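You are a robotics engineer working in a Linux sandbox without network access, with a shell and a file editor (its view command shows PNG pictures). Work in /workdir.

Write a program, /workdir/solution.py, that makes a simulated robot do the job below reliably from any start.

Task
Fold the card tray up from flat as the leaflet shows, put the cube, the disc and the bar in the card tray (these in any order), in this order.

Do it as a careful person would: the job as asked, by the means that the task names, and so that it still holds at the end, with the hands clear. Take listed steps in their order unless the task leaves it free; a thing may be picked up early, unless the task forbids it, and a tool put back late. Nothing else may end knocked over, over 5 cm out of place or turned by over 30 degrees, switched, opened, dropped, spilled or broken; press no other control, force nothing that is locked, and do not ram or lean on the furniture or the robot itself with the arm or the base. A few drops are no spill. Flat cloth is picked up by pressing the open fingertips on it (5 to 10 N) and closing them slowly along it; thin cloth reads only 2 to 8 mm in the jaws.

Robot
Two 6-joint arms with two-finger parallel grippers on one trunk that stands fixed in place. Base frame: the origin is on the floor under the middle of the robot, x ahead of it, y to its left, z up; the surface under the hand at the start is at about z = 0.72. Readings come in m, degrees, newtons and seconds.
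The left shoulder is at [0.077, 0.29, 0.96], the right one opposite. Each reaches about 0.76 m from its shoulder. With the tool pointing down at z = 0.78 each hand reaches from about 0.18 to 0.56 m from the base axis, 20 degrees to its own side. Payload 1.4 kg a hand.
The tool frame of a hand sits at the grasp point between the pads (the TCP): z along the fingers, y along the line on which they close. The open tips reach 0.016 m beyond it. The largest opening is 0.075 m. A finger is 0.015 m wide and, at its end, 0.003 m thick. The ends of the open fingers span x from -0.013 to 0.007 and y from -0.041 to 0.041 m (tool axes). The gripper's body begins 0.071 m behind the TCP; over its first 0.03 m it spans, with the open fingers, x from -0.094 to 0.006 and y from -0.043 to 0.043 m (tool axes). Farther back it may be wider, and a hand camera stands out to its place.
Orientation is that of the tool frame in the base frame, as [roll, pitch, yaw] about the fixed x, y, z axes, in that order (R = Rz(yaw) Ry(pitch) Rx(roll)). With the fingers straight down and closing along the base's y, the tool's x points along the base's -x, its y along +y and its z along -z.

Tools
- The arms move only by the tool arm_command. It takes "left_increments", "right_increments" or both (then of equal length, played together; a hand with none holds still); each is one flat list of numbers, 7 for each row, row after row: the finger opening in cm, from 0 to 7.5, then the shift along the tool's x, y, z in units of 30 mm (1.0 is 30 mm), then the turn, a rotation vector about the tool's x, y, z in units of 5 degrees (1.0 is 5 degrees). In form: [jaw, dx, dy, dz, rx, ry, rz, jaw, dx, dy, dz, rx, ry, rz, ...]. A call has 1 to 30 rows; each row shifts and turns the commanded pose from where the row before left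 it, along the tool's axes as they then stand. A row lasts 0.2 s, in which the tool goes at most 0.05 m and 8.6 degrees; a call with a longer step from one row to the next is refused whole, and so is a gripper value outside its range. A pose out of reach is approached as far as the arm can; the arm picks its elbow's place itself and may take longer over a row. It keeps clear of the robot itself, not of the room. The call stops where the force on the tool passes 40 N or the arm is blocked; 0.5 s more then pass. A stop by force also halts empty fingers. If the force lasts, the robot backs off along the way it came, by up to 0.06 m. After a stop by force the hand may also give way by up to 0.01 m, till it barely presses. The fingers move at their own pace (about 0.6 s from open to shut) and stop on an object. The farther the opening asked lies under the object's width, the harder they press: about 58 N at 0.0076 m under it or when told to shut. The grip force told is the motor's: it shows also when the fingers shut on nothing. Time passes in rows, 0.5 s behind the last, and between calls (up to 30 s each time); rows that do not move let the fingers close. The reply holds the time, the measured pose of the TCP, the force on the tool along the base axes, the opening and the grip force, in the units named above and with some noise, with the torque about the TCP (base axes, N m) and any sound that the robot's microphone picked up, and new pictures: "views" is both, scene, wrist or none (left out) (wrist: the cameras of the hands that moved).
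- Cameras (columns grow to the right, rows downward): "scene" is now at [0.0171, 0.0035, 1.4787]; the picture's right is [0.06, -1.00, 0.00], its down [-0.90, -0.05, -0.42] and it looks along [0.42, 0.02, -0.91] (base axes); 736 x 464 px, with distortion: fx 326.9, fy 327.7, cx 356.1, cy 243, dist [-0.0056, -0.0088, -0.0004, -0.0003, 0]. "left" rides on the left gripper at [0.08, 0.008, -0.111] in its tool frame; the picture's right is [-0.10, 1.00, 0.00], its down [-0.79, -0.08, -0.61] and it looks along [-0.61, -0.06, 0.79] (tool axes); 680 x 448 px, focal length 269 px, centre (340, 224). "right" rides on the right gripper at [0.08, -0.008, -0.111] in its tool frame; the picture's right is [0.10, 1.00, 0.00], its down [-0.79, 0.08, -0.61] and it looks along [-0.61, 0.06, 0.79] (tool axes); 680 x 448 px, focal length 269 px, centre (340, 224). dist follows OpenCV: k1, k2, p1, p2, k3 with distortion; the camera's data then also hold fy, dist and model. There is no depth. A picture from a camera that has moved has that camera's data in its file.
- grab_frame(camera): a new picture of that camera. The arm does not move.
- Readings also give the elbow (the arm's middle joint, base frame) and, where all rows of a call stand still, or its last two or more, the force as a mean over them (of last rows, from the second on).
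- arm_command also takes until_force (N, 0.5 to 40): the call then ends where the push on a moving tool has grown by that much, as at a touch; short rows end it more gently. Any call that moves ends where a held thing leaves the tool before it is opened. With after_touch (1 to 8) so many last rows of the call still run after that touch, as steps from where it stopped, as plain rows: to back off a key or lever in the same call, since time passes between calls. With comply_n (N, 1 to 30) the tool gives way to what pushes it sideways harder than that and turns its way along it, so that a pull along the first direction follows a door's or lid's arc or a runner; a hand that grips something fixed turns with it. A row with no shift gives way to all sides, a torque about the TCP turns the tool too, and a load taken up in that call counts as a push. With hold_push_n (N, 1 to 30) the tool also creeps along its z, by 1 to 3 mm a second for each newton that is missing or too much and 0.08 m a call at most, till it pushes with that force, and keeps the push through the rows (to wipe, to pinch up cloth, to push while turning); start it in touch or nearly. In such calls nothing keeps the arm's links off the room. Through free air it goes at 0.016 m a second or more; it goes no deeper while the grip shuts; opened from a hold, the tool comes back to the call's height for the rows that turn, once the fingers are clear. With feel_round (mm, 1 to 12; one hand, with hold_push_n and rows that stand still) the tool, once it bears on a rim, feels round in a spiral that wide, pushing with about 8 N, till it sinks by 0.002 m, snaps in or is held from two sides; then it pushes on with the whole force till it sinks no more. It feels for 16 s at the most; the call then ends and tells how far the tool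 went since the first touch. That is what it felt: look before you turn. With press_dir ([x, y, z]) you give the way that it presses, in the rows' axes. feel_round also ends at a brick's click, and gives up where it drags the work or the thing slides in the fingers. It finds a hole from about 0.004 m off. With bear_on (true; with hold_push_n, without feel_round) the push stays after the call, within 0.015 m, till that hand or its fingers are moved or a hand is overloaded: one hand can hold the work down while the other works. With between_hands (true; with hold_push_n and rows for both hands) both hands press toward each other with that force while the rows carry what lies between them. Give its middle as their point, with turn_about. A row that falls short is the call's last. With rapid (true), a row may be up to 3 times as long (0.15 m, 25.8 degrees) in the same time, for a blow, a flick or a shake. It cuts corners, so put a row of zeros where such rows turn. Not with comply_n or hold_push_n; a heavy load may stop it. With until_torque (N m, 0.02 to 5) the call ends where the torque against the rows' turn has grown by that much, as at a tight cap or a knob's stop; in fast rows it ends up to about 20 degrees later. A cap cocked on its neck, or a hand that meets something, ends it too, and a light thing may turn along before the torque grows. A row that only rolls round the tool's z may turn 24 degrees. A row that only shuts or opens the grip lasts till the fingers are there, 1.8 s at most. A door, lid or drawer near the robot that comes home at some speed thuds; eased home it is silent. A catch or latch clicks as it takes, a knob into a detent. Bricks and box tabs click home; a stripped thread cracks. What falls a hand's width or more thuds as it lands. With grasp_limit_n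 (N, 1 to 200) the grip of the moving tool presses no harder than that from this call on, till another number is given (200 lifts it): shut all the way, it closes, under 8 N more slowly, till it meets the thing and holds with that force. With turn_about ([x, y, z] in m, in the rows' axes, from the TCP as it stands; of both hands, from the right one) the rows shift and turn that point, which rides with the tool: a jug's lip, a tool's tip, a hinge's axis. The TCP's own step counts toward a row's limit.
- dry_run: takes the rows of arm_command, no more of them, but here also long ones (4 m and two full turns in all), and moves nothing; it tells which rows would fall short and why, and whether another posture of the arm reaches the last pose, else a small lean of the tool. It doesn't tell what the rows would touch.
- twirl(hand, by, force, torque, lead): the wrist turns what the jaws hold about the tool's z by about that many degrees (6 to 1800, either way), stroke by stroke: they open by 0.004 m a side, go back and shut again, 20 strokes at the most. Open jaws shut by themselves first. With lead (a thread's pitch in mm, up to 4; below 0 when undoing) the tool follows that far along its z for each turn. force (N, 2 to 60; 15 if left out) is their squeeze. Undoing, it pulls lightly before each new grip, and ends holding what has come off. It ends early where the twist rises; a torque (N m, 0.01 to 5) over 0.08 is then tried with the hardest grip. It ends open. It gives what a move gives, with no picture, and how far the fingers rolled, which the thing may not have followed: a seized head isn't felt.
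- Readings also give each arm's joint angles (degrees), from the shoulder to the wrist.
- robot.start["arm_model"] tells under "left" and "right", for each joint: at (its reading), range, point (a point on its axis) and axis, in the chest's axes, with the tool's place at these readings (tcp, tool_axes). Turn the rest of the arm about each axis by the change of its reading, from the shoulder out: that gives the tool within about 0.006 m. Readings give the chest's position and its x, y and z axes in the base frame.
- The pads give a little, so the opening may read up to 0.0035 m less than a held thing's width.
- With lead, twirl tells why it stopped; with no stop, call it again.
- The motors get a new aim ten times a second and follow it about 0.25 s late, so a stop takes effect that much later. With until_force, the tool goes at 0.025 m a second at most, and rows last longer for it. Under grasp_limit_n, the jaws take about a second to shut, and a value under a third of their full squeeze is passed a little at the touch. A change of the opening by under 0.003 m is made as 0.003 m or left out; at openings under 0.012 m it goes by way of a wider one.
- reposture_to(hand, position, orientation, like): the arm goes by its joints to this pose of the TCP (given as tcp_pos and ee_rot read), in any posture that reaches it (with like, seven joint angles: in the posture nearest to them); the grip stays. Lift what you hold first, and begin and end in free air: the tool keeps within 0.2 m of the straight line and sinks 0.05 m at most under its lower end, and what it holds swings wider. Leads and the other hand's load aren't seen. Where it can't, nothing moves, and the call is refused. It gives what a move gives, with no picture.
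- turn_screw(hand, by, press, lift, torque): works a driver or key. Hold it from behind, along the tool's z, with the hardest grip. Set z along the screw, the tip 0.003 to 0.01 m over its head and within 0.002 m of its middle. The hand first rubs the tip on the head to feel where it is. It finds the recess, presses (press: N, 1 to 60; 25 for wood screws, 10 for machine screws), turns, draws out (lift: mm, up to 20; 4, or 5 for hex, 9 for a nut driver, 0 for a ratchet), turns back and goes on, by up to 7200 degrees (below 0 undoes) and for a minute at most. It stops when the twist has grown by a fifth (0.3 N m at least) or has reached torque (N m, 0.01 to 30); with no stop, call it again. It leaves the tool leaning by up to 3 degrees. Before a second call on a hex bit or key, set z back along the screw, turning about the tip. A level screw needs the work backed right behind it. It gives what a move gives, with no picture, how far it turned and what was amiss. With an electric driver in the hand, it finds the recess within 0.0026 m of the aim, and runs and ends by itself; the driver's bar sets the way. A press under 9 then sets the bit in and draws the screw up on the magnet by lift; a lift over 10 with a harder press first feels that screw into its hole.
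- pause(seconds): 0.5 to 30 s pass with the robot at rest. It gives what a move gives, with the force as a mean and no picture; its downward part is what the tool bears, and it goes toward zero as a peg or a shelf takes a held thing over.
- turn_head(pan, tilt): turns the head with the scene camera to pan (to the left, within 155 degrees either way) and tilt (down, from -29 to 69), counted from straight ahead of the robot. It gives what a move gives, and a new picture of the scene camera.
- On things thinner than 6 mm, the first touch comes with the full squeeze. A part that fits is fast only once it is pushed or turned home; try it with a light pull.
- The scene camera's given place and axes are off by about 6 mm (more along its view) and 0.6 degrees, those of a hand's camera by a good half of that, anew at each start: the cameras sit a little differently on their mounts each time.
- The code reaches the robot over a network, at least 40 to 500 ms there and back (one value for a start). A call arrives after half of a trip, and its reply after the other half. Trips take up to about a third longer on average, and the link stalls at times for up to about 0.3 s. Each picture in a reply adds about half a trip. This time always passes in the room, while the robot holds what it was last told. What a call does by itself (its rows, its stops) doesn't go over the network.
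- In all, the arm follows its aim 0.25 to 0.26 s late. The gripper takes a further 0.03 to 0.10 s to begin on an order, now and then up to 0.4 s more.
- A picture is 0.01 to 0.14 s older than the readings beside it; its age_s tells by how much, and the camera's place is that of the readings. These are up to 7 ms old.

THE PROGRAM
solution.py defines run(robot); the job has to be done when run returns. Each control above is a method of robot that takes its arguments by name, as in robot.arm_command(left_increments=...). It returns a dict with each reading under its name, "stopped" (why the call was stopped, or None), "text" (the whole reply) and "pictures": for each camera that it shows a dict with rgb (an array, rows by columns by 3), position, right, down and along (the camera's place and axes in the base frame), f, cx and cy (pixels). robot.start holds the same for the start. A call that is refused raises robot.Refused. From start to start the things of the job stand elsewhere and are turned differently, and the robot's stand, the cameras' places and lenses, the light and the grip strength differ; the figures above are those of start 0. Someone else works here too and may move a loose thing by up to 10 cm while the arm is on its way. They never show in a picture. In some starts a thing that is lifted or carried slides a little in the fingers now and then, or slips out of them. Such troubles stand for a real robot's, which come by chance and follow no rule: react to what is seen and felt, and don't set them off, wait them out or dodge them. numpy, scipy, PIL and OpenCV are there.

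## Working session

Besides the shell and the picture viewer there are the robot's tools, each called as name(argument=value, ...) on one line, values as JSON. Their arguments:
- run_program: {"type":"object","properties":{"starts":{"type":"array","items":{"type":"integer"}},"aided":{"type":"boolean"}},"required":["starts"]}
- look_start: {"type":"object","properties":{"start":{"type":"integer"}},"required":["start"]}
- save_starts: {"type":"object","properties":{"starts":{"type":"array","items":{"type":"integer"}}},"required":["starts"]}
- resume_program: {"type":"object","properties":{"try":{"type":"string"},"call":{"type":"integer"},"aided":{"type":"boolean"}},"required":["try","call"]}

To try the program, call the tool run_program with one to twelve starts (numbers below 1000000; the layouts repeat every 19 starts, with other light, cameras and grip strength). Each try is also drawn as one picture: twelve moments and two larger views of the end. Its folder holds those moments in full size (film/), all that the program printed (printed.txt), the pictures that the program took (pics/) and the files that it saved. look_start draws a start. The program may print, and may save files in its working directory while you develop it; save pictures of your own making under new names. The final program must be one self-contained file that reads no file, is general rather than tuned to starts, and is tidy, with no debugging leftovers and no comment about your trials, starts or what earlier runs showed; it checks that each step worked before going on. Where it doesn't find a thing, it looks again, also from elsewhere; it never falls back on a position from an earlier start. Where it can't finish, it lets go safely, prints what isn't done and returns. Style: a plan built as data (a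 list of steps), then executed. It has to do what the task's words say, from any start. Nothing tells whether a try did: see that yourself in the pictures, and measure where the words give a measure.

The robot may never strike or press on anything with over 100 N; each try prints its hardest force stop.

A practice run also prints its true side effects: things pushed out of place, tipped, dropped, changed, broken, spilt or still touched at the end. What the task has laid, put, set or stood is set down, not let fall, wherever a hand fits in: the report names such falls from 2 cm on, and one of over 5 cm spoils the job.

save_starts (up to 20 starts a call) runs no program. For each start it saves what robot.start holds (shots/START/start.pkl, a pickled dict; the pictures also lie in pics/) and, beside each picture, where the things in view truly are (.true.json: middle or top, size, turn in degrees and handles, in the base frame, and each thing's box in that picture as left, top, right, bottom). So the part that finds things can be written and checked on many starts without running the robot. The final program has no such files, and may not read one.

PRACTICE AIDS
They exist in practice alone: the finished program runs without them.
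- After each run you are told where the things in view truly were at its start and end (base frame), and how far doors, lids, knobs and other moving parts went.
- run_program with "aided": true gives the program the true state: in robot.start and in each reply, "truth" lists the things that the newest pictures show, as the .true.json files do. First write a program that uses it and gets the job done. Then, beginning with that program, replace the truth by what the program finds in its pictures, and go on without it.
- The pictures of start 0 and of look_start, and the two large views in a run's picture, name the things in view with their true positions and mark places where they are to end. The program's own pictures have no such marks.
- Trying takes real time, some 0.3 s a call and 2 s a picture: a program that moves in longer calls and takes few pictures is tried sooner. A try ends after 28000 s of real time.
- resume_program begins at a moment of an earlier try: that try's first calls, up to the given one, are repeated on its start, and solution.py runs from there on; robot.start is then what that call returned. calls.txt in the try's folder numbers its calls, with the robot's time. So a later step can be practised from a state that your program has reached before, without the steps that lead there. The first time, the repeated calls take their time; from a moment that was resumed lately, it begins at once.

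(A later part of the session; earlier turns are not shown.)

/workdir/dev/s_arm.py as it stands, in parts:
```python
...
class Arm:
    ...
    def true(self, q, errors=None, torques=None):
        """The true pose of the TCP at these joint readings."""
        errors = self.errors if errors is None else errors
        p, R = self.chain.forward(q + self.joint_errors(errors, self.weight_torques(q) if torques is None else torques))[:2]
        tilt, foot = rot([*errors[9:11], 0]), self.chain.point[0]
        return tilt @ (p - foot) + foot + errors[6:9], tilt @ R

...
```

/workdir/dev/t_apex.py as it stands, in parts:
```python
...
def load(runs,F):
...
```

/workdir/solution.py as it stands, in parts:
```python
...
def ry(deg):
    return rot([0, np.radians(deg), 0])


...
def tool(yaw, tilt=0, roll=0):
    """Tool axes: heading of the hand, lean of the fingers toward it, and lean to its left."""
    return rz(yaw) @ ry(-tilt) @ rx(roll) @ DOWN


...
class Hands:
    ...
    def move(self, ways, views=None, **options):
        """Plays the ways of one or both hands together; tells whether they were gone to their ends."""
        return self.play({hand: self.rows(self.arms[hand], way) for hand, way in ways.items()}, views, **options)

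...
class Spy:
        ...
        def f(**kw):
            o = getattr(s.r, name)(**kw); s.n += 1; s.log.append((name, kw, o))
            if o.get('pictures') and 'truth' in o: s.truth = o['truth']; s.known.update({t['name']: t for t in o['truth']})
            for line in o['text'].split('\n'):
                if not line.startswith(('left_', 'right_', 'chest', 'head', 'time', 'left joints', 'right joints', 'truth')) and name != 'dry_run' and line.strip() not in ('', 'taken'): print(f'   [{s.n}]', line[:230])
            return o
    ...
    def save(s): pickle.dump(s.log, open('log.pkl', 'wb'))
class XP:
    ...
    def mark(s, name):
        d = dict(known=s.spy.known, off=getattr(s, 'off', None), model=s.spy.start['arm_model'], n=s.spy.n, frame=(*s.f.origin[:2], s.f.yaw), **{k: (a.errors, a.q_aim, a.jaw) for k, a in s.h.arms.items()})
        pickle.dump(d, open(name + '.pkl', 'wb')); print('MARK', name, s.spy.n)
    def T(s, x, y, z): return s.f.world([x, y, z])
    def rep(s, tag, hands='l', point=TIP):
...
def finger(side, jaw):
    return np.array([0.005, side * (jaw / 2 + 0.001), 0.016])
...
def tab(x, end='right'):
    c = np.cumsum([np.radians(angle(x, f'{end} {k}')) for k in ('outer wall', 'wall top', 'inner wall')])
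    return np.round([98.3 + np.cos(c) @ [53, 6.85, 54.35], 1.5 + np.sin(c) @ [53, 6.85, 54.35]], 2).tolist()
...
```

```bash
cd /workdir/dev; for f in e15 e16 e17 e19 e20 e21 e22 e23 r fake; do echo "### $f"; cat $f.py; done; cat mk.sh
```

```text
### e15
WN = {1: 'back wall', -1: 'front wall'}
def pry(x, side, top, grip, force, xt=10, head=180, tilt=5, c=14, hand='right'):
    h = x.h; a = h.arms[hand]; k = hand[0]; T = x.T; s = side
    th = np.radians(angle(x, WN[side])); edge = 61.5 + 53.4 * np.cos(th) + 1.5 * np.sin(th)
    Rf = lambda r: x.f.R @ rx(side * r) @ tool(head, tilt)
    y = 61.5 - c - 2; jaw = (edge + 4 - y) / 1000; pt = finger(s, jaw); z = -4
    h.move({hand: [dict(p=T(xt, side * y, 30 + 53 * np.sin(th)), R=Rf(-3), jaw=jaw, point=pt), dict(p=T(xt, side * y, 9), step=.01, rest=2), dict(p=T(xt, side * y, z), step=.003, rest=1)]})
    z -= (force - a.force[2]) / 1.4
    h.move({hand: [dict(p=T(xt, side * y, z), point=pt, step=.004), dict(jaw=0, rows=3, rest=3)]}, grasp_limit_n=grip)
    w0 = a.width; pt = finger(s, w0); y = x.f.local(a.aim(pt)[0])[1] - 3 * side; x.rep(f'shut {w0} {h.reply[hand + "_grip_force"]}', k, pt)
    h.move({hand: [dict(p=T(xt, y, z + max(0, r - 20) * 0.1), point=pt, R=Rf(r), rows=1) for r in np.linspace(-3, top, int(top / 2.5))[1:]] + [dict(rest=1)]}, views='wrist')
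    x.rep(f'roll {top} {a.width} {h.reply[hand + "_grip_force"]}', k, finger(s, a.width))
    h.move({hand: [dict(p=T(xt, y, 0), point=pt, jaw=0.075, rows=3, rest=1), dict(p=T(xt, y, 15), point=pt), dict(p=T(xt, y, 70), R=Rf(0), point=pt)]}, views='wrist'); x.rep('off', '')
    retruth(x)
def erect(x, side, top=138, xt=10, head=180, tilt=15, lean=30, hand='right', dwell=0):
    h = x.h; a = h.arms[hand]; k = hand[0]; T = x.T; th = angle(x, WN[side])
    W = lambda a, r: T(xt, side * (61.5 + r * np.cos(np.radians(a))), 1.5 + r * np.sin(np.radians(a)))
    Rw = lambda a: x.f.R @ rx(side * (a - 90)) @ tool(head, tilt)
    first = max(th, 90 - lean); R = Rw(first); p = W(th, 24)
    h.move({hand: [dict(p=p - 0.05 * R[:, 2], R=R, jaw=.036), dict(p=p, step=.01, rest=1), dict(p=W(first, 24), jaw=0, rows=4, rest=2)]}, views='wrist', grasp_limit_n=200); x.rep('grip', k)
    h.move({hand: [dict(p=W(a, 21), R=Rw(a), step=.01) for a in np.linspace(first, top, 16)] + [dict(rest=2)]}, views='wrist'); x.rep(f'up {top}', k)
    if dwell: h.call('pause', seconds=dwell)
    h.move({hand: [dict(p=W(a, 23), R=Rw(a), step=.01) for a in np.arange(top, 84, -6)] + [dict(jaw=.04, rows=4), dict(p=W(85, 70))]}, views='wrist'); x.rep('open', '')
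    retruth(x)
### e16
def carry(x, side, goal, xt=0, head=180, tilt=15, lift=25):
    h = x.h; th = angle(x, WN[side])
    W = lambda f, r, z=0: f.world([xt, side * (61.5 + r * np.cos(np.radians(th))), z + 1.5 + r * np.sin(np.radians(th))])
    R = lambda f: f.R @ rx(side * (th - 90)) @ tool(head, tilt)
    h.move({'right': [dict(p=W(x.f, 80), R=R(x.f), jaw=.036), dict(p=W(x.f, 24), step=.01, rest=1), dict(jaw=0, rows=4)]}, grasp_limit_n=200)
    h.move({'right': [dict(p=W(x.f, 24, lift), step=.01), dict(p=W(goal, 24, lift), R=R(goal), step=.015, rest=1)]}, views='wrist'); x.rep('air', 'r')
    h.move({'right': [dict(p=W(goal, 24), step=.006, rest=1), dict(jaw=.036, rows=3), dict(p=W(goal, 90))]}, views='wrist'); retruth(x); x.rep('set', 'r')
def hold(x, at=(-40, 5), head=45, tilt=24, force=22, jaw=0.04):
    h = x.h; a = h.arms['left']; T = x.T
    R = x.f.R @ tool(head, tilt); pt = np.array([0.005, 0, 0.016])
    h.move({'left': [dict(p=T(*at, 130), R=R, jaw=jaw, point=pt), dict(p=T(*at, 12), step=.015, rest=2), dict(p=T(*at, -4), step=.003, rest=1)]})
    z = -4 - (force - a.force[2]) / 1.4
    h.move({'left': [dict(p=T(*at, z), point=pt, step=.004, rest=1)]}, views='wrist'); x.rep('hold', 'l', pt)
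def ear(x, side, top=135, radius=40, z=16, head=180, tilt=18, lean=26):
    h = x.h; T = x.T; w = np.radians(angle(x, WN[side]))
    R = lambda a: x.f.R @ rx(-side * np.interp(a, [30, 110], [lean, 0])) @ tool(head, tilt)
    yh = 61.5 + z * np.cos(w)
    P = lambda a, dz=0: T(94.9 + radius * np.cos(np.radians(a)), side * (yh - radius * np.sin(np.radians(a))), z + dz + np.interp(a, [50, 110], [0, 16]))
    h.move({'right': [dict(p=P(-25, 80) + x.f.R @ [0, side * .03, 0], R=R(0), jaw=0), dict(p=P(-25), step=.015, rest=1)]}, views='wrist'); x.rep('beside', 'r')
    for lo, hi in ((-15, 25), (35, 65), (75, 105), (115, top)):
        h.move({'right': [dict(p=P(a), R=R(a), rows=1) for a in np.linspace(lo, hi, 5)] + [dict(rest=1)]}, views='wrist'); x.rep(str(hi), 'r')
    h.move({'right': [dict(p=P(a), rows=1) for a in np.linspace(top - 10, 70, 8)] + [dict(p=P(60, 90))]}, views='wrist'); x.rep('off', 'r')
### e17
def ear2(x, side, dwell=0, top=145, radius=44, z=28, head=180, tilt=10, wall=82, grip=12, jaw=0.0):
    h = x.h; T = x.T; a = h.arms['right']
    Wf = lambda w: rx(side * (w - 90))
    R = lambda al, w=wall: x.f.R @ Wf(w) @ tool(head - side * al, tilt)
    P = lambda al, w=wall, z=z: T(*(Wf(w) @ [radius * np.cos(np.radians(al)), -side * radius * np.sin(np.radians(al)), z] + [94.9, side * 61.5, 1.5]))
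    w0 = angle(x, WN[side]); a0 = 8
    h.move({'right': [dict(p=P(0, w0, 90), R=R(a0), jaw=0.036), dict(p=P(0, w0), step=.012, rest=1), dict(p=P(a0), jaw=jaw, rows=4, rest=2)]}, views='wrist', grasp_limit_n=grip); x.rep(f'grip {a.width}', 'r')
    for lo, hi in ((14, top),):
        h.move({'right': [dict(p=P(al), R=R(al), rows=1) for al in np.linspace(lo, hi, 22)] + [dict(rest=1)]}, views='wrist'); x.rep(f'{hi} {a.width}', 'r')
    if dwell: h.call("pause", seconds=dwell)
    h.move({"right": [dict(p=P(al), R=R(al), rows=1) for al in np.arange(top - 7, 86, -7)] + [dict(jaw=.03, rows=4), dict(p=P(90, z=95))]}, views='wrist'); x.rep('off', '')
### e19
def pitch(x, side, top=68, xt=60, head=180, tilt=-20, r=26):
    h = x.h; T = x.T; th = angle(x, WN[side]); hinge = np.array([98.3, 0, 0])
    W = lambda r: np.array([xt, side * (61.5 + r * np.cos(np.radians(th))), 1.5 + r * np.sin(np.radians(th))])
    P = lambda b, r=r: T(*(ry(b) @ (W(r) - hinge) + hinge + (0, 0, b / 40)))
    R = lambda b: x.f.R @ ry(b) @ rx(side * (th - 90)) @ tool(head, tilt)
    h.move({'right': [dict(p=P(0, 90), R=R(0), jaw=.036), dict(p=P(0), step=.01, rest=1), dict(jaw=0, rows=4)]}, grasp_limit_n=200)
    for lo, hi in ((0, 30), (30, 50), (50, top)):
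        h.move({'right': [dict(p=P(b), R=R(b), rows=1) for b in np.linspace(lo, hi, 8)[1:]] + [dict(rest=1)]}, views='wrist'); x.rep(f'pitch {hi}', 'r')
    h.move({'right': [dict(p=P(b), R=R(b), rows=1) for b in np.linspace(top, 0, 16)[1:]] + [dict(rest=1), dict(jaw=.036, rows=3), dict(p=P(0, 100))]}, views='wrist'); x.rep('off', ''); retruth(x)
### e20
def sweep(x, tilt=12, y=-5):
    h = x.h; T = x.T; a = h.arms['right']
    R = lambda r: x.f.R @ ry(r) @ tool(90, tilt)
    leg = lambda X, Z, r, jaw, **k: dict(p=T(X, y, Z), R=R(r), jaw=jaw, point=finger(1, jaw), **k)
    th = angle(x, 'right outer wall'); c, s = lambda d: np.cos(np.radians(d)), lambda d: np.sin(np.radians(d))
    def go(tag, legs, **o):
        h.move({'right': legs + [dict(rest=1)]}, views='wrist', **o); x.rep(f'{tag} {a.width}', 'r', finger(1, a.width))
    X0 = 98.3 + 112 * c(th) + 18
    legs = [leg(X0, 130, 20, .012), leg(X0, 111 * s(th) - 30, 20, .012, step=.015)]
    legs += [leg(102 + 109 * c(p), 111 * s(p) - np.interp(p, [30, 90], [30, 20]), 20, .012, rows=1) for p in np.linspace(th, 90, 14)]
    for b in np.linspace(0, 120, 17)[1:]:
        X, Z = np.interp(b, [45, 90, 150], [97, 101, 99]) - 36 * s(b) + 5 * c(b), 56 + 36 * c(b) + 3 * s(b); r = np.interp(b, [90, 150], [20, 0])
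        legs.append(leg(X, Z, r, max(.012, (110 - X) / 1000 / c(r)) if b > 60 else .04, rows=1))
    go('over', legs, grasp_limit_n=200)
    x.mark('over')
def tuck(x, tilt=12, y=-5):
    h = x.h; T = x.T; a = h.arms['right']
    R = lambda r: x.f.R @ ry(r) @ tool(90, tilt)
    leg = lambda X, Z, r, jaw, **k: dict(p=T(X, y, Z), R=R(r), jaw=jaw, point=finger(1, jaw), **k)
    def go(tag, legs, **o):
        h.move({'right': legs + [dict(rest=1)]}, views='wrist', **o); x.rep(f'{tag} {a.width} {h.reply["right_grip_force"]}', 'r', finger(1, a.width))
    go('down', [leg(68, 24, 4, .038, step=.005), leg(68, 9, 0, .034, step=.005)])
    go('in', [leg(78, 10, 0, .022, rows=3)])
    go('in', [leg(86, 12, 0, .014, rows=3)])
    go('shut', [leg(92, 12, 0, .006, rows=3)])
    go('loose', [leg(90, 10, 0, .011, rows=3)])
    go('loose', [leg(88, 10, 0, .0145, rows=3)])
    go('off', [dict(p=T(95, y, 12), point=TIP, jaw=.035, rows=4), dict(p=T(95, y, 110))])
### e21
def creep(x, side, plan, xt=10, head=180, tilt=15):
    h = x.h; T = x.T
    for top, dwell in plan:
        th = angle(x, WN[side])
        W = lambda a, r: T(xt, side * (61.5 + r * np.cos(np.radians(a))), 1.5 + r * np.sin(np.radians(a)))
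        Rw = lambda a: x.f.R @ rx(side * (a - 90)) @ tool(head, tilt)
        h.move({'right': [dict(p=W(th, 70), R=Rw(th), jaw=.036), dict(p=W(th, 24), step=.012), dict(jaw=0, rows=4)] + [dict(p=W(a, 22), R=Rw(a), step=.01) for a in np.linspace(th, top, 12)] + [dict(rest=2)]}, views='wrist', grasp_limit_n=200); m = angle(x, WN[side]), angle(x, 'left ' + WN[side][:-4] + 'ear'), x.f.R.T @ h.arms['right'].force
        for _ in range(dwell // 30): h.call('pause', seconds=30)
        h.move({'right': [dict(p=W(a, 23), R=Rw(a), step=.01) for a in np.arange(top, 84, -6)] + [dict(jaw=.04, rows=4), dict(p=W(85, 70))]}, views='wrist')
        print(top, dwell, m, '->', angle(x, WN[side])); retruth(x)
### e22
def overfold(x, side, top=150, lean=30, xt=10, head=180, tilt=15, dwell=30):
    h = x.h; T = x.T; a = h.arms['right']; th = angle(x, WN[side]); c, s = lambda d: np.cos(np.radians(d)), lambda d: np.sin(np.radians(d))
    W = lambda a, r, n=0: T(xt, side * (61.5 + r * c(a) + n * s(a)), 1.5 + r * s(a) - n * c(a))
    Rw = lambda a: x.f.R @ rx(side * (a - 90)) @ tool(head, tilt)
    out = 1 if (Rw(90)[:, 1] @ x.f.R[:, 1]) * side > 0 else -1
    pt = lambda jaw: TIP + (0, out * jaw / 2, 0)
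    k = 90 + lean
    h.move({'right': [dict(p=W(th, 70), R=Rw(th), jaw=.036), dict(p=W(th, 27), step=.012), dict(jaw=0, rows=4)] + [dict(p=W(b, 27), R=Rw(b), step=.01) for b in np.linspace(th, k, 8)]}, views='wrist', grasp_limit_n=200); x.rep('k', 'r')
    gap = lambda b: (27 * s(b - k) + 7) / 1000
    leg = lambda b, dz=0: dict(p=W(b, 28, 1.5) - UP * dz / 1000, point=pt(gap(b)), jaw=gap(b), rows=1)
    h.move({'right': [leg(b, (b - k) / 5) for b in np.linspace(k, top, 12)] + [dict(rest=2)]}, views='wrist'); x.rep(f'top {a.width}', 'r', pt(a.width))
    if dwell: h.call('pause', seconds=dwell)
    h.move({'right': [leg(b) for b in np.linspace(top, k, 8)] + [dict(p=W(b, 28), R=Rw(b), point=TIP, jaw=.012, rows=1) for b in np.linspace(k, 90, 8)] + [dict(jaw=.04, rows=3), dict(p=W(90, 85))]}, views='wrist'); x.rep('off', ''); retruth(x)
### e23
cosd, sind = lambda d: np.cos(np.radians(d)), lambda d: np.sin(np.radians(d))
def lean_on(x, hand, at, pt, force):
    h = x.h; a = h.arms[hand]; T = x.T; z = -4
    h.move({hand: [dict(p=T(*at, 9), step=.012, rest=2, point=pt), dict(p=T(*at, z), step=.003, rest=1)]})
    z -= (force - a.force[2]) / 1.4
    h.move({hand: [dict(p=T(*at, z), point=pt, step=.004)]})
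    return z
def pry2(x, side, top, grip, force, xt=10, head=180, tilt=5, hand='right', dwell=0):
    h = x.h; a = h.arms[hand]; k = hand[0]; T = x.T; s = side if head == 180 else -side
    th = angle(x, WN[side]); edge = 61.5 + 53.4 * cosd(th) + 1.5 * sind(th)
    Rf = lambda r: x.f.R @ rx(side * r) @ tool(head, tilt)
    y = edge + 5 - 74; pt = finger(s, .074)
    h.move({hand: [dict(p=T(xt, side * y, 30 + 53 * sind(th)), R=Rf(-3), jaw=.074, point=pt)]})
    z = lean_on(x, hand, (xt, side * y), pt, force)
    h.move({hand: [dict(jaw=0, rows=3, rest=3)]}, grasp_limit_n=grip)
    w0 = a.width * 1000; pt = finger(s, w0 / 1000); y = x.f.local(a.aim(pt)[0])[1] * side - 3; x.rep(f'shut {w0} {h.reply[hand + "_grip_force"]}', k, pt)
    c = w0 - 53.4 * cosd(th); ths = np.arange(th, 130); E = np.array([c + 53.4 * cosd(ths), 53.4 * sind(ths)])
    h0 = E[:, 0] @ [sind(3), cosd(3)]; dist = np.hypot(*E); rolls = np.degrees(np.arctan2(E[1], E[0]) - np.arcsin(np.clip(h0 / dist, -1, 1))); jaws = np.sqrt(np.maximum(dist ** 2 - h0 ** 2, 0))
    n = rolls.argmax() + 1
    for lo, hi in zip([-3] + top, top):
        h.move({hand: [dict(p=T(xt, side * y, z), point=finger(s, np.interp(r, rolls[:n], jaws[:n]) / 1000), R=Rf(r), rows=1) for r in np.linspace(lo, hi, int((hi - lo) / 2.5) + 1)[1:]] + [dict(rest=1)]}, views='wrist')
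        x.rep(f'roll {hi} want {np.interp(hi, rolls[:n], ths[:n]):.0f} {np.interp(hi, rolls[:n], jaws[:n]):.1f}: {a.width} {h.reply[hand + "_grip_force"]}', k, finger(s, a.width))
    if dwell: h.call('pause', seconds=dwell)
    pt = finger(s, .074)
    h.move({hand: [dict(p=T(xt, side * y, 0), point=pt, jaw=0.074, rows=3, rest=1), dict(p=T(xt, side * y, 15)), dict(p=T(xt, side * y, 70), R=Rf(0))]}, views='wrist', grasp_limit_n=200); retruth(x); x.rep('off', '')
def erect2(x, side, top=125, xt=10, head=180, tilt=10, lean=33, hand='right'):
    h = x.h; a = h.arms[hand]; k = hand[0]; T = x.T; th = angle(x, WN[side]); s = side if head == 180 else -side
    W = lambda a, r: T(xt, side * (61.5 + r * cosd(a)), 1.5 + r * sind(a))
    Rw = lambda a: x.f.R @ rx(side * (a - 90)) @ tool(head, tilt)
    first = max(th, 90 - lean); R = Rw(first); jaw = .04; pt = finger(-s, jaw)
    ey, ez = 61.5 + 53.4 * cosd(th) + 1.5 * sind(th), 53.4 * sind(th)
    z = max(3, ez - 26); p = T(xt, side * (ey + 7 - (ez - z) / np.tan(np.radians(first))), z)
    h.move({hand: [dict(p=p - 0.05 * R[:, 2], R=R, jaw=jaw, point=pt), dict(p=p, step=.01, rest=1)]}, views='wrist'); x.rep('under', k, pt)
    h.move({hand: [dict(p=W(first, 24), point=TIP, jaw=0, rows=4, rest=2)]}, views='wrist', grasp_limit_n=200); x.rep(f'grip {a.width}', k)
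    h.move({hand: [dict(p=W(a, 21), R=Rw(a), step=.01) for a in np.linspace(first, top, 14)] + [dict(rest=2)]}, views='wrist'); x.rep(f'up {top}', k)
    h.move({hand: [dict(p=W(a, 23), R=Rw(a), step=.01) for a in np.arange(top, 79, -6)] + [dict(jaw=.04, rows=4), dict(p=W(80, 70))]}, views='wrist'); retruth(x); x.rep('open', '')
def crease(x, side, xt=10, head=180, tilt=10, roll=25, top=150, hand='right', force=22, dwell=30):
    h = x.h; a = h.arms[hand]; k = hand[0]; T = x.T; s = side if head == 180 else -side
    th = angle(x, WN[side]); edge = 61.5 + 53.4 * cosd(th) + 1.5 * sind(th)
    Rf = lambda r: x.f.R @ rx(side * r) @ tool(head, tilt)
    y = max(edge + 6 - 74, 5); pt = finger(s, .074)
    h.move({hand: [dict(p=T(xt, side * y, 75), R=Rf(0), jaw=.074, point=pt)]})
    z = lean_on(x, hand, (xt, side * y), pt, force); x.rep('lean', k, pt)
    last = (61.5 - y) * sind(top + 5) / sind(top + 5 - roll); print(y, last)
    leg = lambda r, j, **o: dict(p=T(xt, side * y, z), R=Rf(r), jaw=j / 1000, point=finger(s, j / 1000), rows=1)
    js = np.linspace(74, last, 13); rs = np.interp(js, [48, 70], [roll, 0])
    for i in (0, 4, 8):
        h.move({hand: [leg(r, j) for r, j in zip(rs[i + 1:i + 5], js[i + 1:i + 5])] + [dict(rest=2)]}, views='wrist', grasp_limit_n=200); x.rep(f'j {js[i + 4]:.0f} {a.width} {h.reply[hand + "_grip_force"]}', k, finger(s, a.width))
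    if dwell: h.call('pause', seconds=dwell)
    h.move({hand: [leg(r, j) for r, j in zip(rs[::-2], js[::-2])] + [dict(p=T(xt, side * y, 8), step=.008), dict(p=T(xt, side * y, 75))]}, views='wrist'); retruth(x); x.rep('off', '')
### r
def run(robot):
    x = XP(robot, '/workdir/runs/014_start10/cal.pkl'); h = x.h; T = x.T; x.off = np.array([0.0053, 0.0005, 0])
    try:
        for side in (1,):
            pry2(x, side, [14, 22, 30], 16, 30); pry2(x, side, [15, 24, 33], 12, 30); x.mark('pried')
            erect2(x, side); x.mark('erect'); crease(x, side)
        x.mark('walls')
    except Trouble as e: print(e)
    finally:
        x.spy.save()
### fake
"""dev: runs solution.run against a kinematic stand-in (no physics), to catch reach errors and typos"""
import sys,pickle,numpy as np,os
from scipy.spatial.transform import Rotation as Ro
src=open('/workdir/solution.py').read(); S={}; exec(compile(src,'solution.py','exec'),S)
L=pickle.load(open(f'/workdir/runs/{sys.argv[1]}/log.pkl','rb')); k=int(sys.argv[2]) if len(sys.argv)>2 else -1
last=dict(L[k][2]); 
for _,_,o in L[:k if k>0 else None][::-1]:
    if 'truth' in o and o.get('pictures'): last.setdefault('truth',o['truth']); break
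class Robot:
    start=dict(last, arm_model=L[0][2]['arm_model']); Refused=RuntimeError
    def __getattr__(s,n): return lambda **kw: dict(last,stopped=None,text='')
os.chdir('/workdir/tmp'); S['run'](Robot())
#!/bin/bash
cd /workdir/dev; cat s_base.py s_view.py s_arm.py xp.py $@ > ../solution.py
```

```bash
cd /workdir/dev; cat mont.py; ls ../runs | tail -20; nproc
```

```text
import sys
from PIL import Image, ImageDraw
def mont(files, out, cols=2, scale=1.0, crop=None):
    ims=[]
    for f in files:
        im=Image.open(f).convert('RGB')
        if crop: im=im.crop(crop)
        im=im.resize((int(im.width*scale),int(im.height*scale)),Image.LANCZOS)
        ImageDraw.Draw(im).text((4,4),f.split('/')[-1],fill=(255,255,0)); ims.append(im)
    w=max(i.width for i in ims); h=max(i.height for i in ims)
    W=Image.new('RGB',(w*cols,h*((len(ims)+cols-1)//cols)))
    for j,im in enumerate(ims): W.paste(im,((j%cols)*w,(j//cols)*h))
    W.save(out)
if __name__=='__main__':
    import argparse
    a=argparse.ArgumentParser(); a.add_argument('files',nargs='+'); a.add_argument('-c',type=int,default=2); a.add_argument('-s',type=float,default=1); a.add_argument('-o',default='/workdir/tmp/a.png'); a.add_argument('--crop',default=None)
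    a=a.parse_args(); mont(a.files,a.o,a.c,a.s,tuple(map(int,a.crop.split(','))) if a.crop else None)
034_start10
035_start10
036_start10
037_start10
038_start10
039_start10
040_start10
041_start10
042_start10
043_start10
044_start10
045_start10
046_start10
047_start10
048_start10
049_start10
050_start10
051_start10
052_start10
053_start10
2
```

View /workdir/start0/pics/000_scene.png

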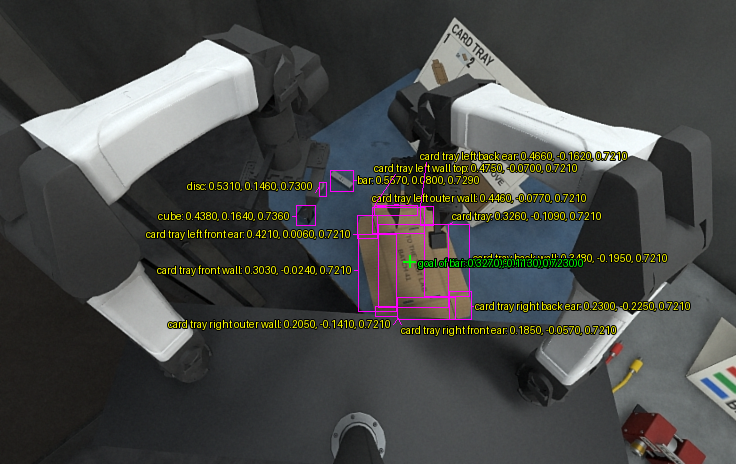

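```bash
cd /workdir; ls runs/053_start10 runs/053_start10/pics runs/053_start10/film | head -70; python - <<'E'
import json,glob
for n in range(19):
    fs=glob.glob(f'/workdir/shots/{n}/pics/*scene*.true.json')
    if not fs: print(n,'none'); continue
    d=json.load(open(fs[0]))
    if isinstance(d,dict): d=d.get('things',d)
    s=f'{n:2d} '
    for t in d:
        if t['name'] in('card tray','cube','disc','bar','leaflet'):
            c=t.get('centre'); s+=f"{t['name'][:4]}({c[0]:.3f},{c[1]:.3f},{t.get('yaw',0):.0f}) "
    print(s)
E
```

```text
runs/053_start10:
calls.txt
erect.pkl
film
film.png
log.pkl
pics
pried.pkl
printed.txt
solution.py

runs/053_start10/film:
00_0s.png
01_12s.png
02_18s.png
03_33s.png
04_45s.png
05_58s.png
06_64s.png
07_79s.png
08_93s.png
09_107s.png
10_112s.png
11_121s.png

runs/053_start10/pics:
033_right.json
033_right.png
034_right.json
034_right.png
035_right.json
035_right.png
037_right.json
037_right.png
044_right.json
044_right.png
045_right.json
045_right.png
047_right.json
047_right.png
048_right.json
048_right.png
049_right.json
049_right.png
051_right.json
051_right.png
052_right.json
052_right.png
054_right.json
054_right.png
059_right.json
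059_right.png
061_right.json
061_right.png
 0 card(0.326,-0.109,-165) cube(0.438,0.164,66) disc(0.531,0.146,163) bar(0.557,0.080,144) 
 1 card(0.280,-0.202,-126) cube(0.539,-0.014,-85) disc(0.577,0.087,7) bar(0.469,0.100,-22) leaf(0.577,-0.252,-118) 
 2 card(0.429,-0.195,-111) cube(0.526,0.097,-98) disc(0.707,0.040,-138) bar(0.657,0.102,-77) 
 3 card(0.375,-0.205,-137) cube(0.636,0.042,-165) disc(0.692,-0.086,39) bar(0.540,0.105,127) 
 4 card(0.345,-0.142,-100) cube(0.575,0.168,-15) disc(0.558,0.042,167) bar(0.501,0.132,168) 
 5 card(0.341,-0.108,-114) cube(0.679,-0.058,-138) disc(0.563,0.054,159) bar(0.652,0.169,110) 
 6 card(0.404,-0.052,-149) cube(0.550,0.197,-84) disc(0.613,0.104,138) bar(0.645,0.204,64) 
 7 card(0.305,-0.135,-102) cube(0.416,0.142,-155) disc(0.509,0.099,11) bar(0.584,0.133,64) 
 8 card(0.332,-0.210,-168) cube(0.449,-0.019,-158) disc(0.633,-0.083,-103) bar(0.725,-0.117,109) 
 9 card(0.442,-0.201,-99) cube(0.531,0.044,74) disc(0.392,0.056,-127) bar(0.650,-0.151,107) 
10 card(0.384,-0.102,-132) cube(0.686,-0.085,31) disc(0.667,0.176,-100) bar(0.578,0.119,-167) 
11 card(0.292,-0.041,-131) cube(0.522,0.077,147) disc(0.678,0.117,105) bar(0.479,0.188,-76) 
12 card(0.323,-0.147,-164) cube(0.542,0.105,125) disc(0.644,-0.122,100) bar(0.735,-0.018,-149) leaf(0.585,-0.424,-137) 
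13 card(0.358,-0.118,-133) cube(0.568,0.022,-164) disc(0.504,0.112,-119) bar(0.638,0.109,-79) 
14 card(0.396,-0.134,-122) cube(0.381,0.068,3) disc(0.646,0.028,-162) bar(0.619,-0.156,-52) leaf(0.597,-0.377,-138) 
15 card(0.374,-0.175,-129) cube(0.638,-0.044,37) disc(0.693,0.094,-121) bar(0.505,0.056,74) 
16 card(0.448,-0.158,-158) cube(0.550,0.200,175) disc(0.486,0.078,108) bar(0.707,0.012,-2) 
17 card(0.318,-0.131,-165) cube(0.403,0.051,-155) disc(0.579,-0.029,83) bar(0.715,0.043,-137) leaf(0.647,-0.339,-124) 
18 card(0.455,-0.091,-166) cube(0.688,0.019,19) disc(0.667,0.118,31) bar(0.632,0.239,-3) 
```

```bash
cd /workdir; python dev/mont.py runs/053_start10/film/0[2-9]*.png runs/053_start10/film/1*.png -c 4 -s 0.55; python -c "
from PIL import Image; print(Image.open('/workdir/tmp/a.png').size)"
```

```text
(1408, 660)
```

View /workdir/tmp/a.png

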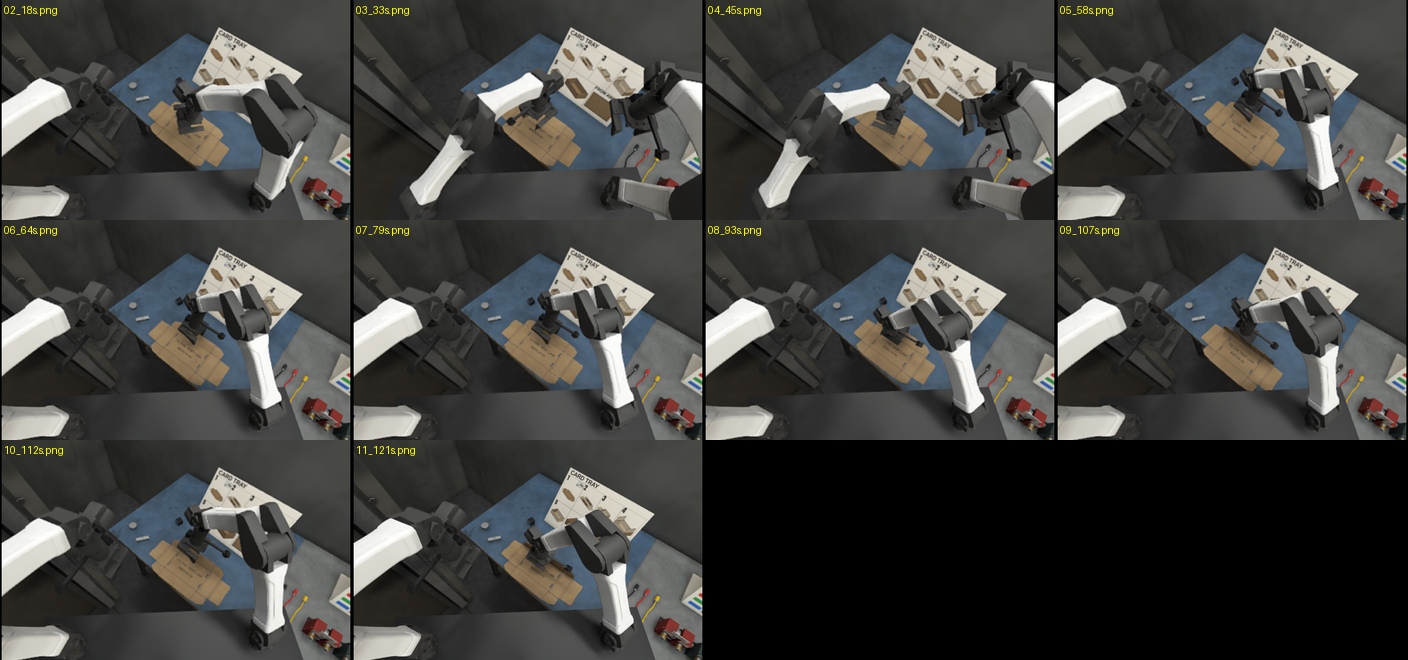

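```bash
cd /workdir/dev
cat ../runs/052_start10/solution.py | sed -n '/^def run/,$p'; cat > e24.py <<'E'
def tuck2(x, tilt=12, y=-5, low=9, high=15, limit=12):
    h = x.h; T = x.T; a = h.arms['right']
    R = lambda r: x.f.R @ ry(r) @ tool(90, tilt)
    leg = lambda X, Z, r, jaw, **k: dict(p=T(X, y, Z), R=R(r), jaw=jaw, point=finger(1, jaw), **k)
    def go(tag, legs, **o):
        h.move({'right': legs + [dict(rest=1)]}, views='wrist', **o); x.rep(f'{tag} {a.width} {h.reply["right_grip_force"]}', 'r', finger(1, a.width)); print('     tab', tab(x))
    mid = np.array([0.005, 0, 0.016])
    go('down', [leg(68, 24, 4, .038, step=.005), leg(68, low, 0, .034, step=.005)])
    go('shut', [dict(p=T(95, y, high), point=mid, jaw=0, rows=5, rest=2)], grasp_limit_n=limit)
    go('drag', [dict(p=T(95, y, 2), point=mid, rows=5)])
    go('off', [dict(p=T(95, y, 10), point=mid, jaw=.035, rows=4), dict(p=T(95, y, 110))])
def press(x, tilt=12, y=-3):
    h = x.h; T = x.T
    h.move({'right': [dict(p=T(93, y, 75), R=x.f.R @ tool(90, tilt), jaw=0, rest=3), dict(p=T(93, y, 44), step=.004, rest=2)]}, views='wrist', grasp_limit_n=200); x.rep('press', 'r'); print('     tab', tab(x))
    h.move({'right': [dict(p=T(93, y, 110))]}, views='wrist'); x.rep('off', '')
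E
cat > r.py <<'E'
def run(robot):
    x = XP(robot, '/workdir/runs/040_start10/over.pkl'); h = x.h; T = x.T; x.off = np.array([0.0053, 0.0005, 0])
    try:
        tuck2(x); press(x); x.mark('end1')
    except Trouble as e: print(e)
    finally:
        x.spy.save()
E
./mk.sh e24.py r.py; python fake.py 040_start10 | tail -3
```

```text
def run(robot):
    x = XP(robot, '/workdir/runs/051_start10/end1.pkl'); h = x.h; T = x.T; a = h.arms['right']
    try:
        R = x.f.R @ tool(90, 12); pt = np.array([0.005, 0, 0.016])
        h.move({'right': [dict(p=T(93, -3, 80), R=R, jaw=0, point=pt, rest=3), dict(p=T(93, -3, 64), step=.005, rest=2)]}, views='wrist'); x.rep(f'over {tab(x)}', 'r', pt)
        for z in (54, 50, 46, 42, 38):
            h.move({'right': [dict(p=T(93, -3, z), point=pt, step=.003, rest=1)]}, views='wrist'); x.rep(f'z {z} {tab(x)}', 'r', pt)
            if a.force[2] > 30: break
        h.move({'right': [dict(p=T(93, -3, 100), point=pt, step=.01, rest=1)]}, views='wrist'); x.rep(f'off {tab(x)}', 'r', pt)
        x.mark('pressed')
    except Trouble as e: print(e)
    finally:
        x.spy.save()
     tab [89.03, 2.64]
 88 off: | bw=84 fw=88 lfe=-12 rbe=90 rfe=90 riw=107 row=90 rwt=70 tray [0.7 1.2 1. ] 0 0
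MARK end1 88
```

resume_program(try="040_start10", call=82, aided=true)

```text
start 10: the program ran to its end; ended at 457 s after 6 calls; force stops 0; side effects: lab tray is still touched; picture: runs/054_start10/film.png
truly, at the start (base frame, m): card tray middle [0.384, -0.102, 0.721], turned -132.0 degrees; cube middle [0.686, -0.085, 0.736], turned 31.0 degrees; card tray inside top [0.387, -0.105, 0.723], turned -132.0 degrees; disc middle [0.667, 0.176, 0.73], turned -100.0 degrees; bar middle [0.578, 0.119, 0.729], turned -167.0 degrees; card tray left front ear middle [0.402, 0.047, 0.721], turned to 0.0 degrees (shut 90.0, open 0.0); card tray right outer wall middle [0.3, -0.195, 0.721], turned to 0.0 degrees (shut 90.0, open 0.0); card tray right front ear middle [0.238, -0.134, 0.721], turned to 0.0 degrees (shut 90.0, open 0.0); card tray right wall top middle [0.28, -0.217, 0.721], turned to 0.0 degrees (shut 90.0, open 0.0); card tray right inner wall middle [0.261, -0.239, 0.721], turned to 0.0 degrees (shut 90.0, open 0.0); card tray front wall middle [0.319, -0.043, 0.721], turned to 0.0 degrees (shut 90.0, open 0.0); card tray right back ear middle [0.367, -0.251, 0.721], turned to 0.0 degrees (shut 90.0, open 0.0); card tray back wall middle [0.45, -0.161, 0.721], turned to 0.0 degrees (shut 90.0, open 0.0); card tray left outer wall middle [0.468, -0.009, 0.721], turned to 0.0 degrees (shut 90.0, open 0.0); card tray left wall top middle [0.488, 0.013, 0.721], turned to 0.0 degrees (shut 90.0, open 0.0); card tray left inner wall middle [0.508, 0.035, 0.721], turned to 0.0 degrees (shut 90.0, open 0.0)
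truly, at the end (base frame, m): card tray middle [0.412, -0.13, 0.721], turned -105.0 degrees; cube middle [0.686, -0.085, 0.736], turned 31.0 degrees; card tray inside top [0.416, -0.131, 0.723], turned -105.0 degrees; disc middle [0.667, 0.176, 0.73], turned -100.0 degrees; card tray right inner wall middle [0.383, -0.235, 0.785], turned to 37.0 degrees (shut 90.0, open 0.0); card tray left outer wall middle [0.445, -0.009, 0.722], turned to 0.7 degrees (shut 90.0, open 0.0); card tray front wall middle [0.352, -0.113, 0.748], turned to 87.6 degrees (shut 90.0, open 0.0); card tray left back ear middle [0.507, -0.029, 0.747], turned to -1.0 degrees (shut 90.0, open 0.0); card tray back wall middle [0.474, -0.147, 0.748], turned to 83.8 degrees (shut 90.0, open 0.0); card tray right wall top middle [0.377, -0.256, 0.766], turned to 54.8 degrees (shut 90.0, open 0.0); card tray left front ear middle [0.378, 0.005, 0.746], turned to -12.3 degrees (shut 90.0, open 0.0); card tray left wall top middle [0.453, 0.02, 0.722], turned to 0.5 degrees (shut 90.0, open 0.0); card tray right front ear middle [0.353, -0.211, 0.748], turned to 90.9 degrees (shut 90.0, open 0.0); card tray right back ear middle [0.423, -0.231, 0.75], turned to 90.8 degrees (shut 90.0, open 0.0); card tray right outer wall middle [0.381, -0.241, 0.742], turned to 50.4 degrees (shut 90.0, open 0.0); card tray left inner wall middle [0.461, 0.048, 0.723], turned to -0.0 degrees (shut 90.0, open 0.0)
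truly, parts that move: card tray left front ear turns from 90 (shut) to 0 (open) degrees: 0 at the start, -12.3 to 0 on the way, -12.3 at the end; card tray right outer wall turns from 90 (shut) to 0 (open) degrees: 0 at the start, 0 to 90.5 on the way, 50.4 at the end; card tray right front ear turns from 90 (shut) to 0 (open) degrees: 0 at the start, 0 to 91 on the way, 90.9 at the end; card tray right wall top turns from 90 (shut) to 0 (open) degrees: 0 at the start, 0 to 98.3 on the way, 54.8 at the end; card tray right inner wall turns from 90 (shut) to 0 (open) degrees: 0 at the start, 0 to 69.2 on the way, 37 at the end; card tray front wall turns from 90 (shut) to 0 (open) degrees: 0 at the start, 0 to 87.7 on the way, 87.6 at the end; card tray right back ear turns from 90 (shut) to 0 (open) degrees: 0 at the start, 0 to 100 on the way, 90.8 at the end; card tray back wall turns from 90 (shut) to 0 (open) degrees: 0 at the start, 0 to 86.1 on the way, 83.8 at the end
 83 down 0.0339 0.8: r aim [68. -5.  9.] at [65.6 -4.9  9.8] F [ 2.5 -2.7  3.9] | bw=86 fw=88 lfe=-12 rbe=90 rfe=89 riw=53 row=89 rwt=98 tray [0.7 1.2 1. ] 0 0
     tab [65.29, 6.78]
 84 shut 0.0238 10.4: r aim [82.1 -5.  15. ] at [79.  -2.2 13.4] F [-1.7  3.7 -7.5] | bw=85 fw=88 lfe=-12 rbe=89 rfe=90 riw=68 row=89 rwt=93 tray [3.6 2.  3. ] -1 1
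     tab [73.97, 3.11]
 85 drag 0.0238 10.4: r aim [82.1 -5.   2. ] at [79.7 -3.   7.7] F [ 1.3 -1.7 19.8] | bw=85 fw=88 lfe=-12 rbe=89 rfe=89 riw=69 row=89 rwt=92 tray [3.6 2.  1. ] -1 0
     tab [74.33, 3.14]
 86 off 0.0347 0.1: r aim [ 76.7  -5.  110. ] at [ 78.2  -5.5 107.8] F [-0.2 -0.7 -2.7] | bw=84 fw=88 lfe=-12 rbe=89 rfe=89 riw=37 row=50 rwt=55 tray [3.3 3.  1. ] 0 0
     tab [87.34, 82.26]
 87 press: r aim [93. -3. 44.] at [88.8 -4.9 52.4] F [ 0.8 -2.6 27.1] | bw=85 fw=88 lfe=-12 rbe=100 rfe=91 riw=59 row=56 rwt=61 tray [4.3 3.2 1. ] 0 0
     tab [71.14, 55.78]
 88 off: | bw=84 fw=88 lfe=-12 rbe=91 rfe=91 riw=37 row=50 rwt=55 tray [4.3 3.2 1. ] 0 0
MARK end1 88
```

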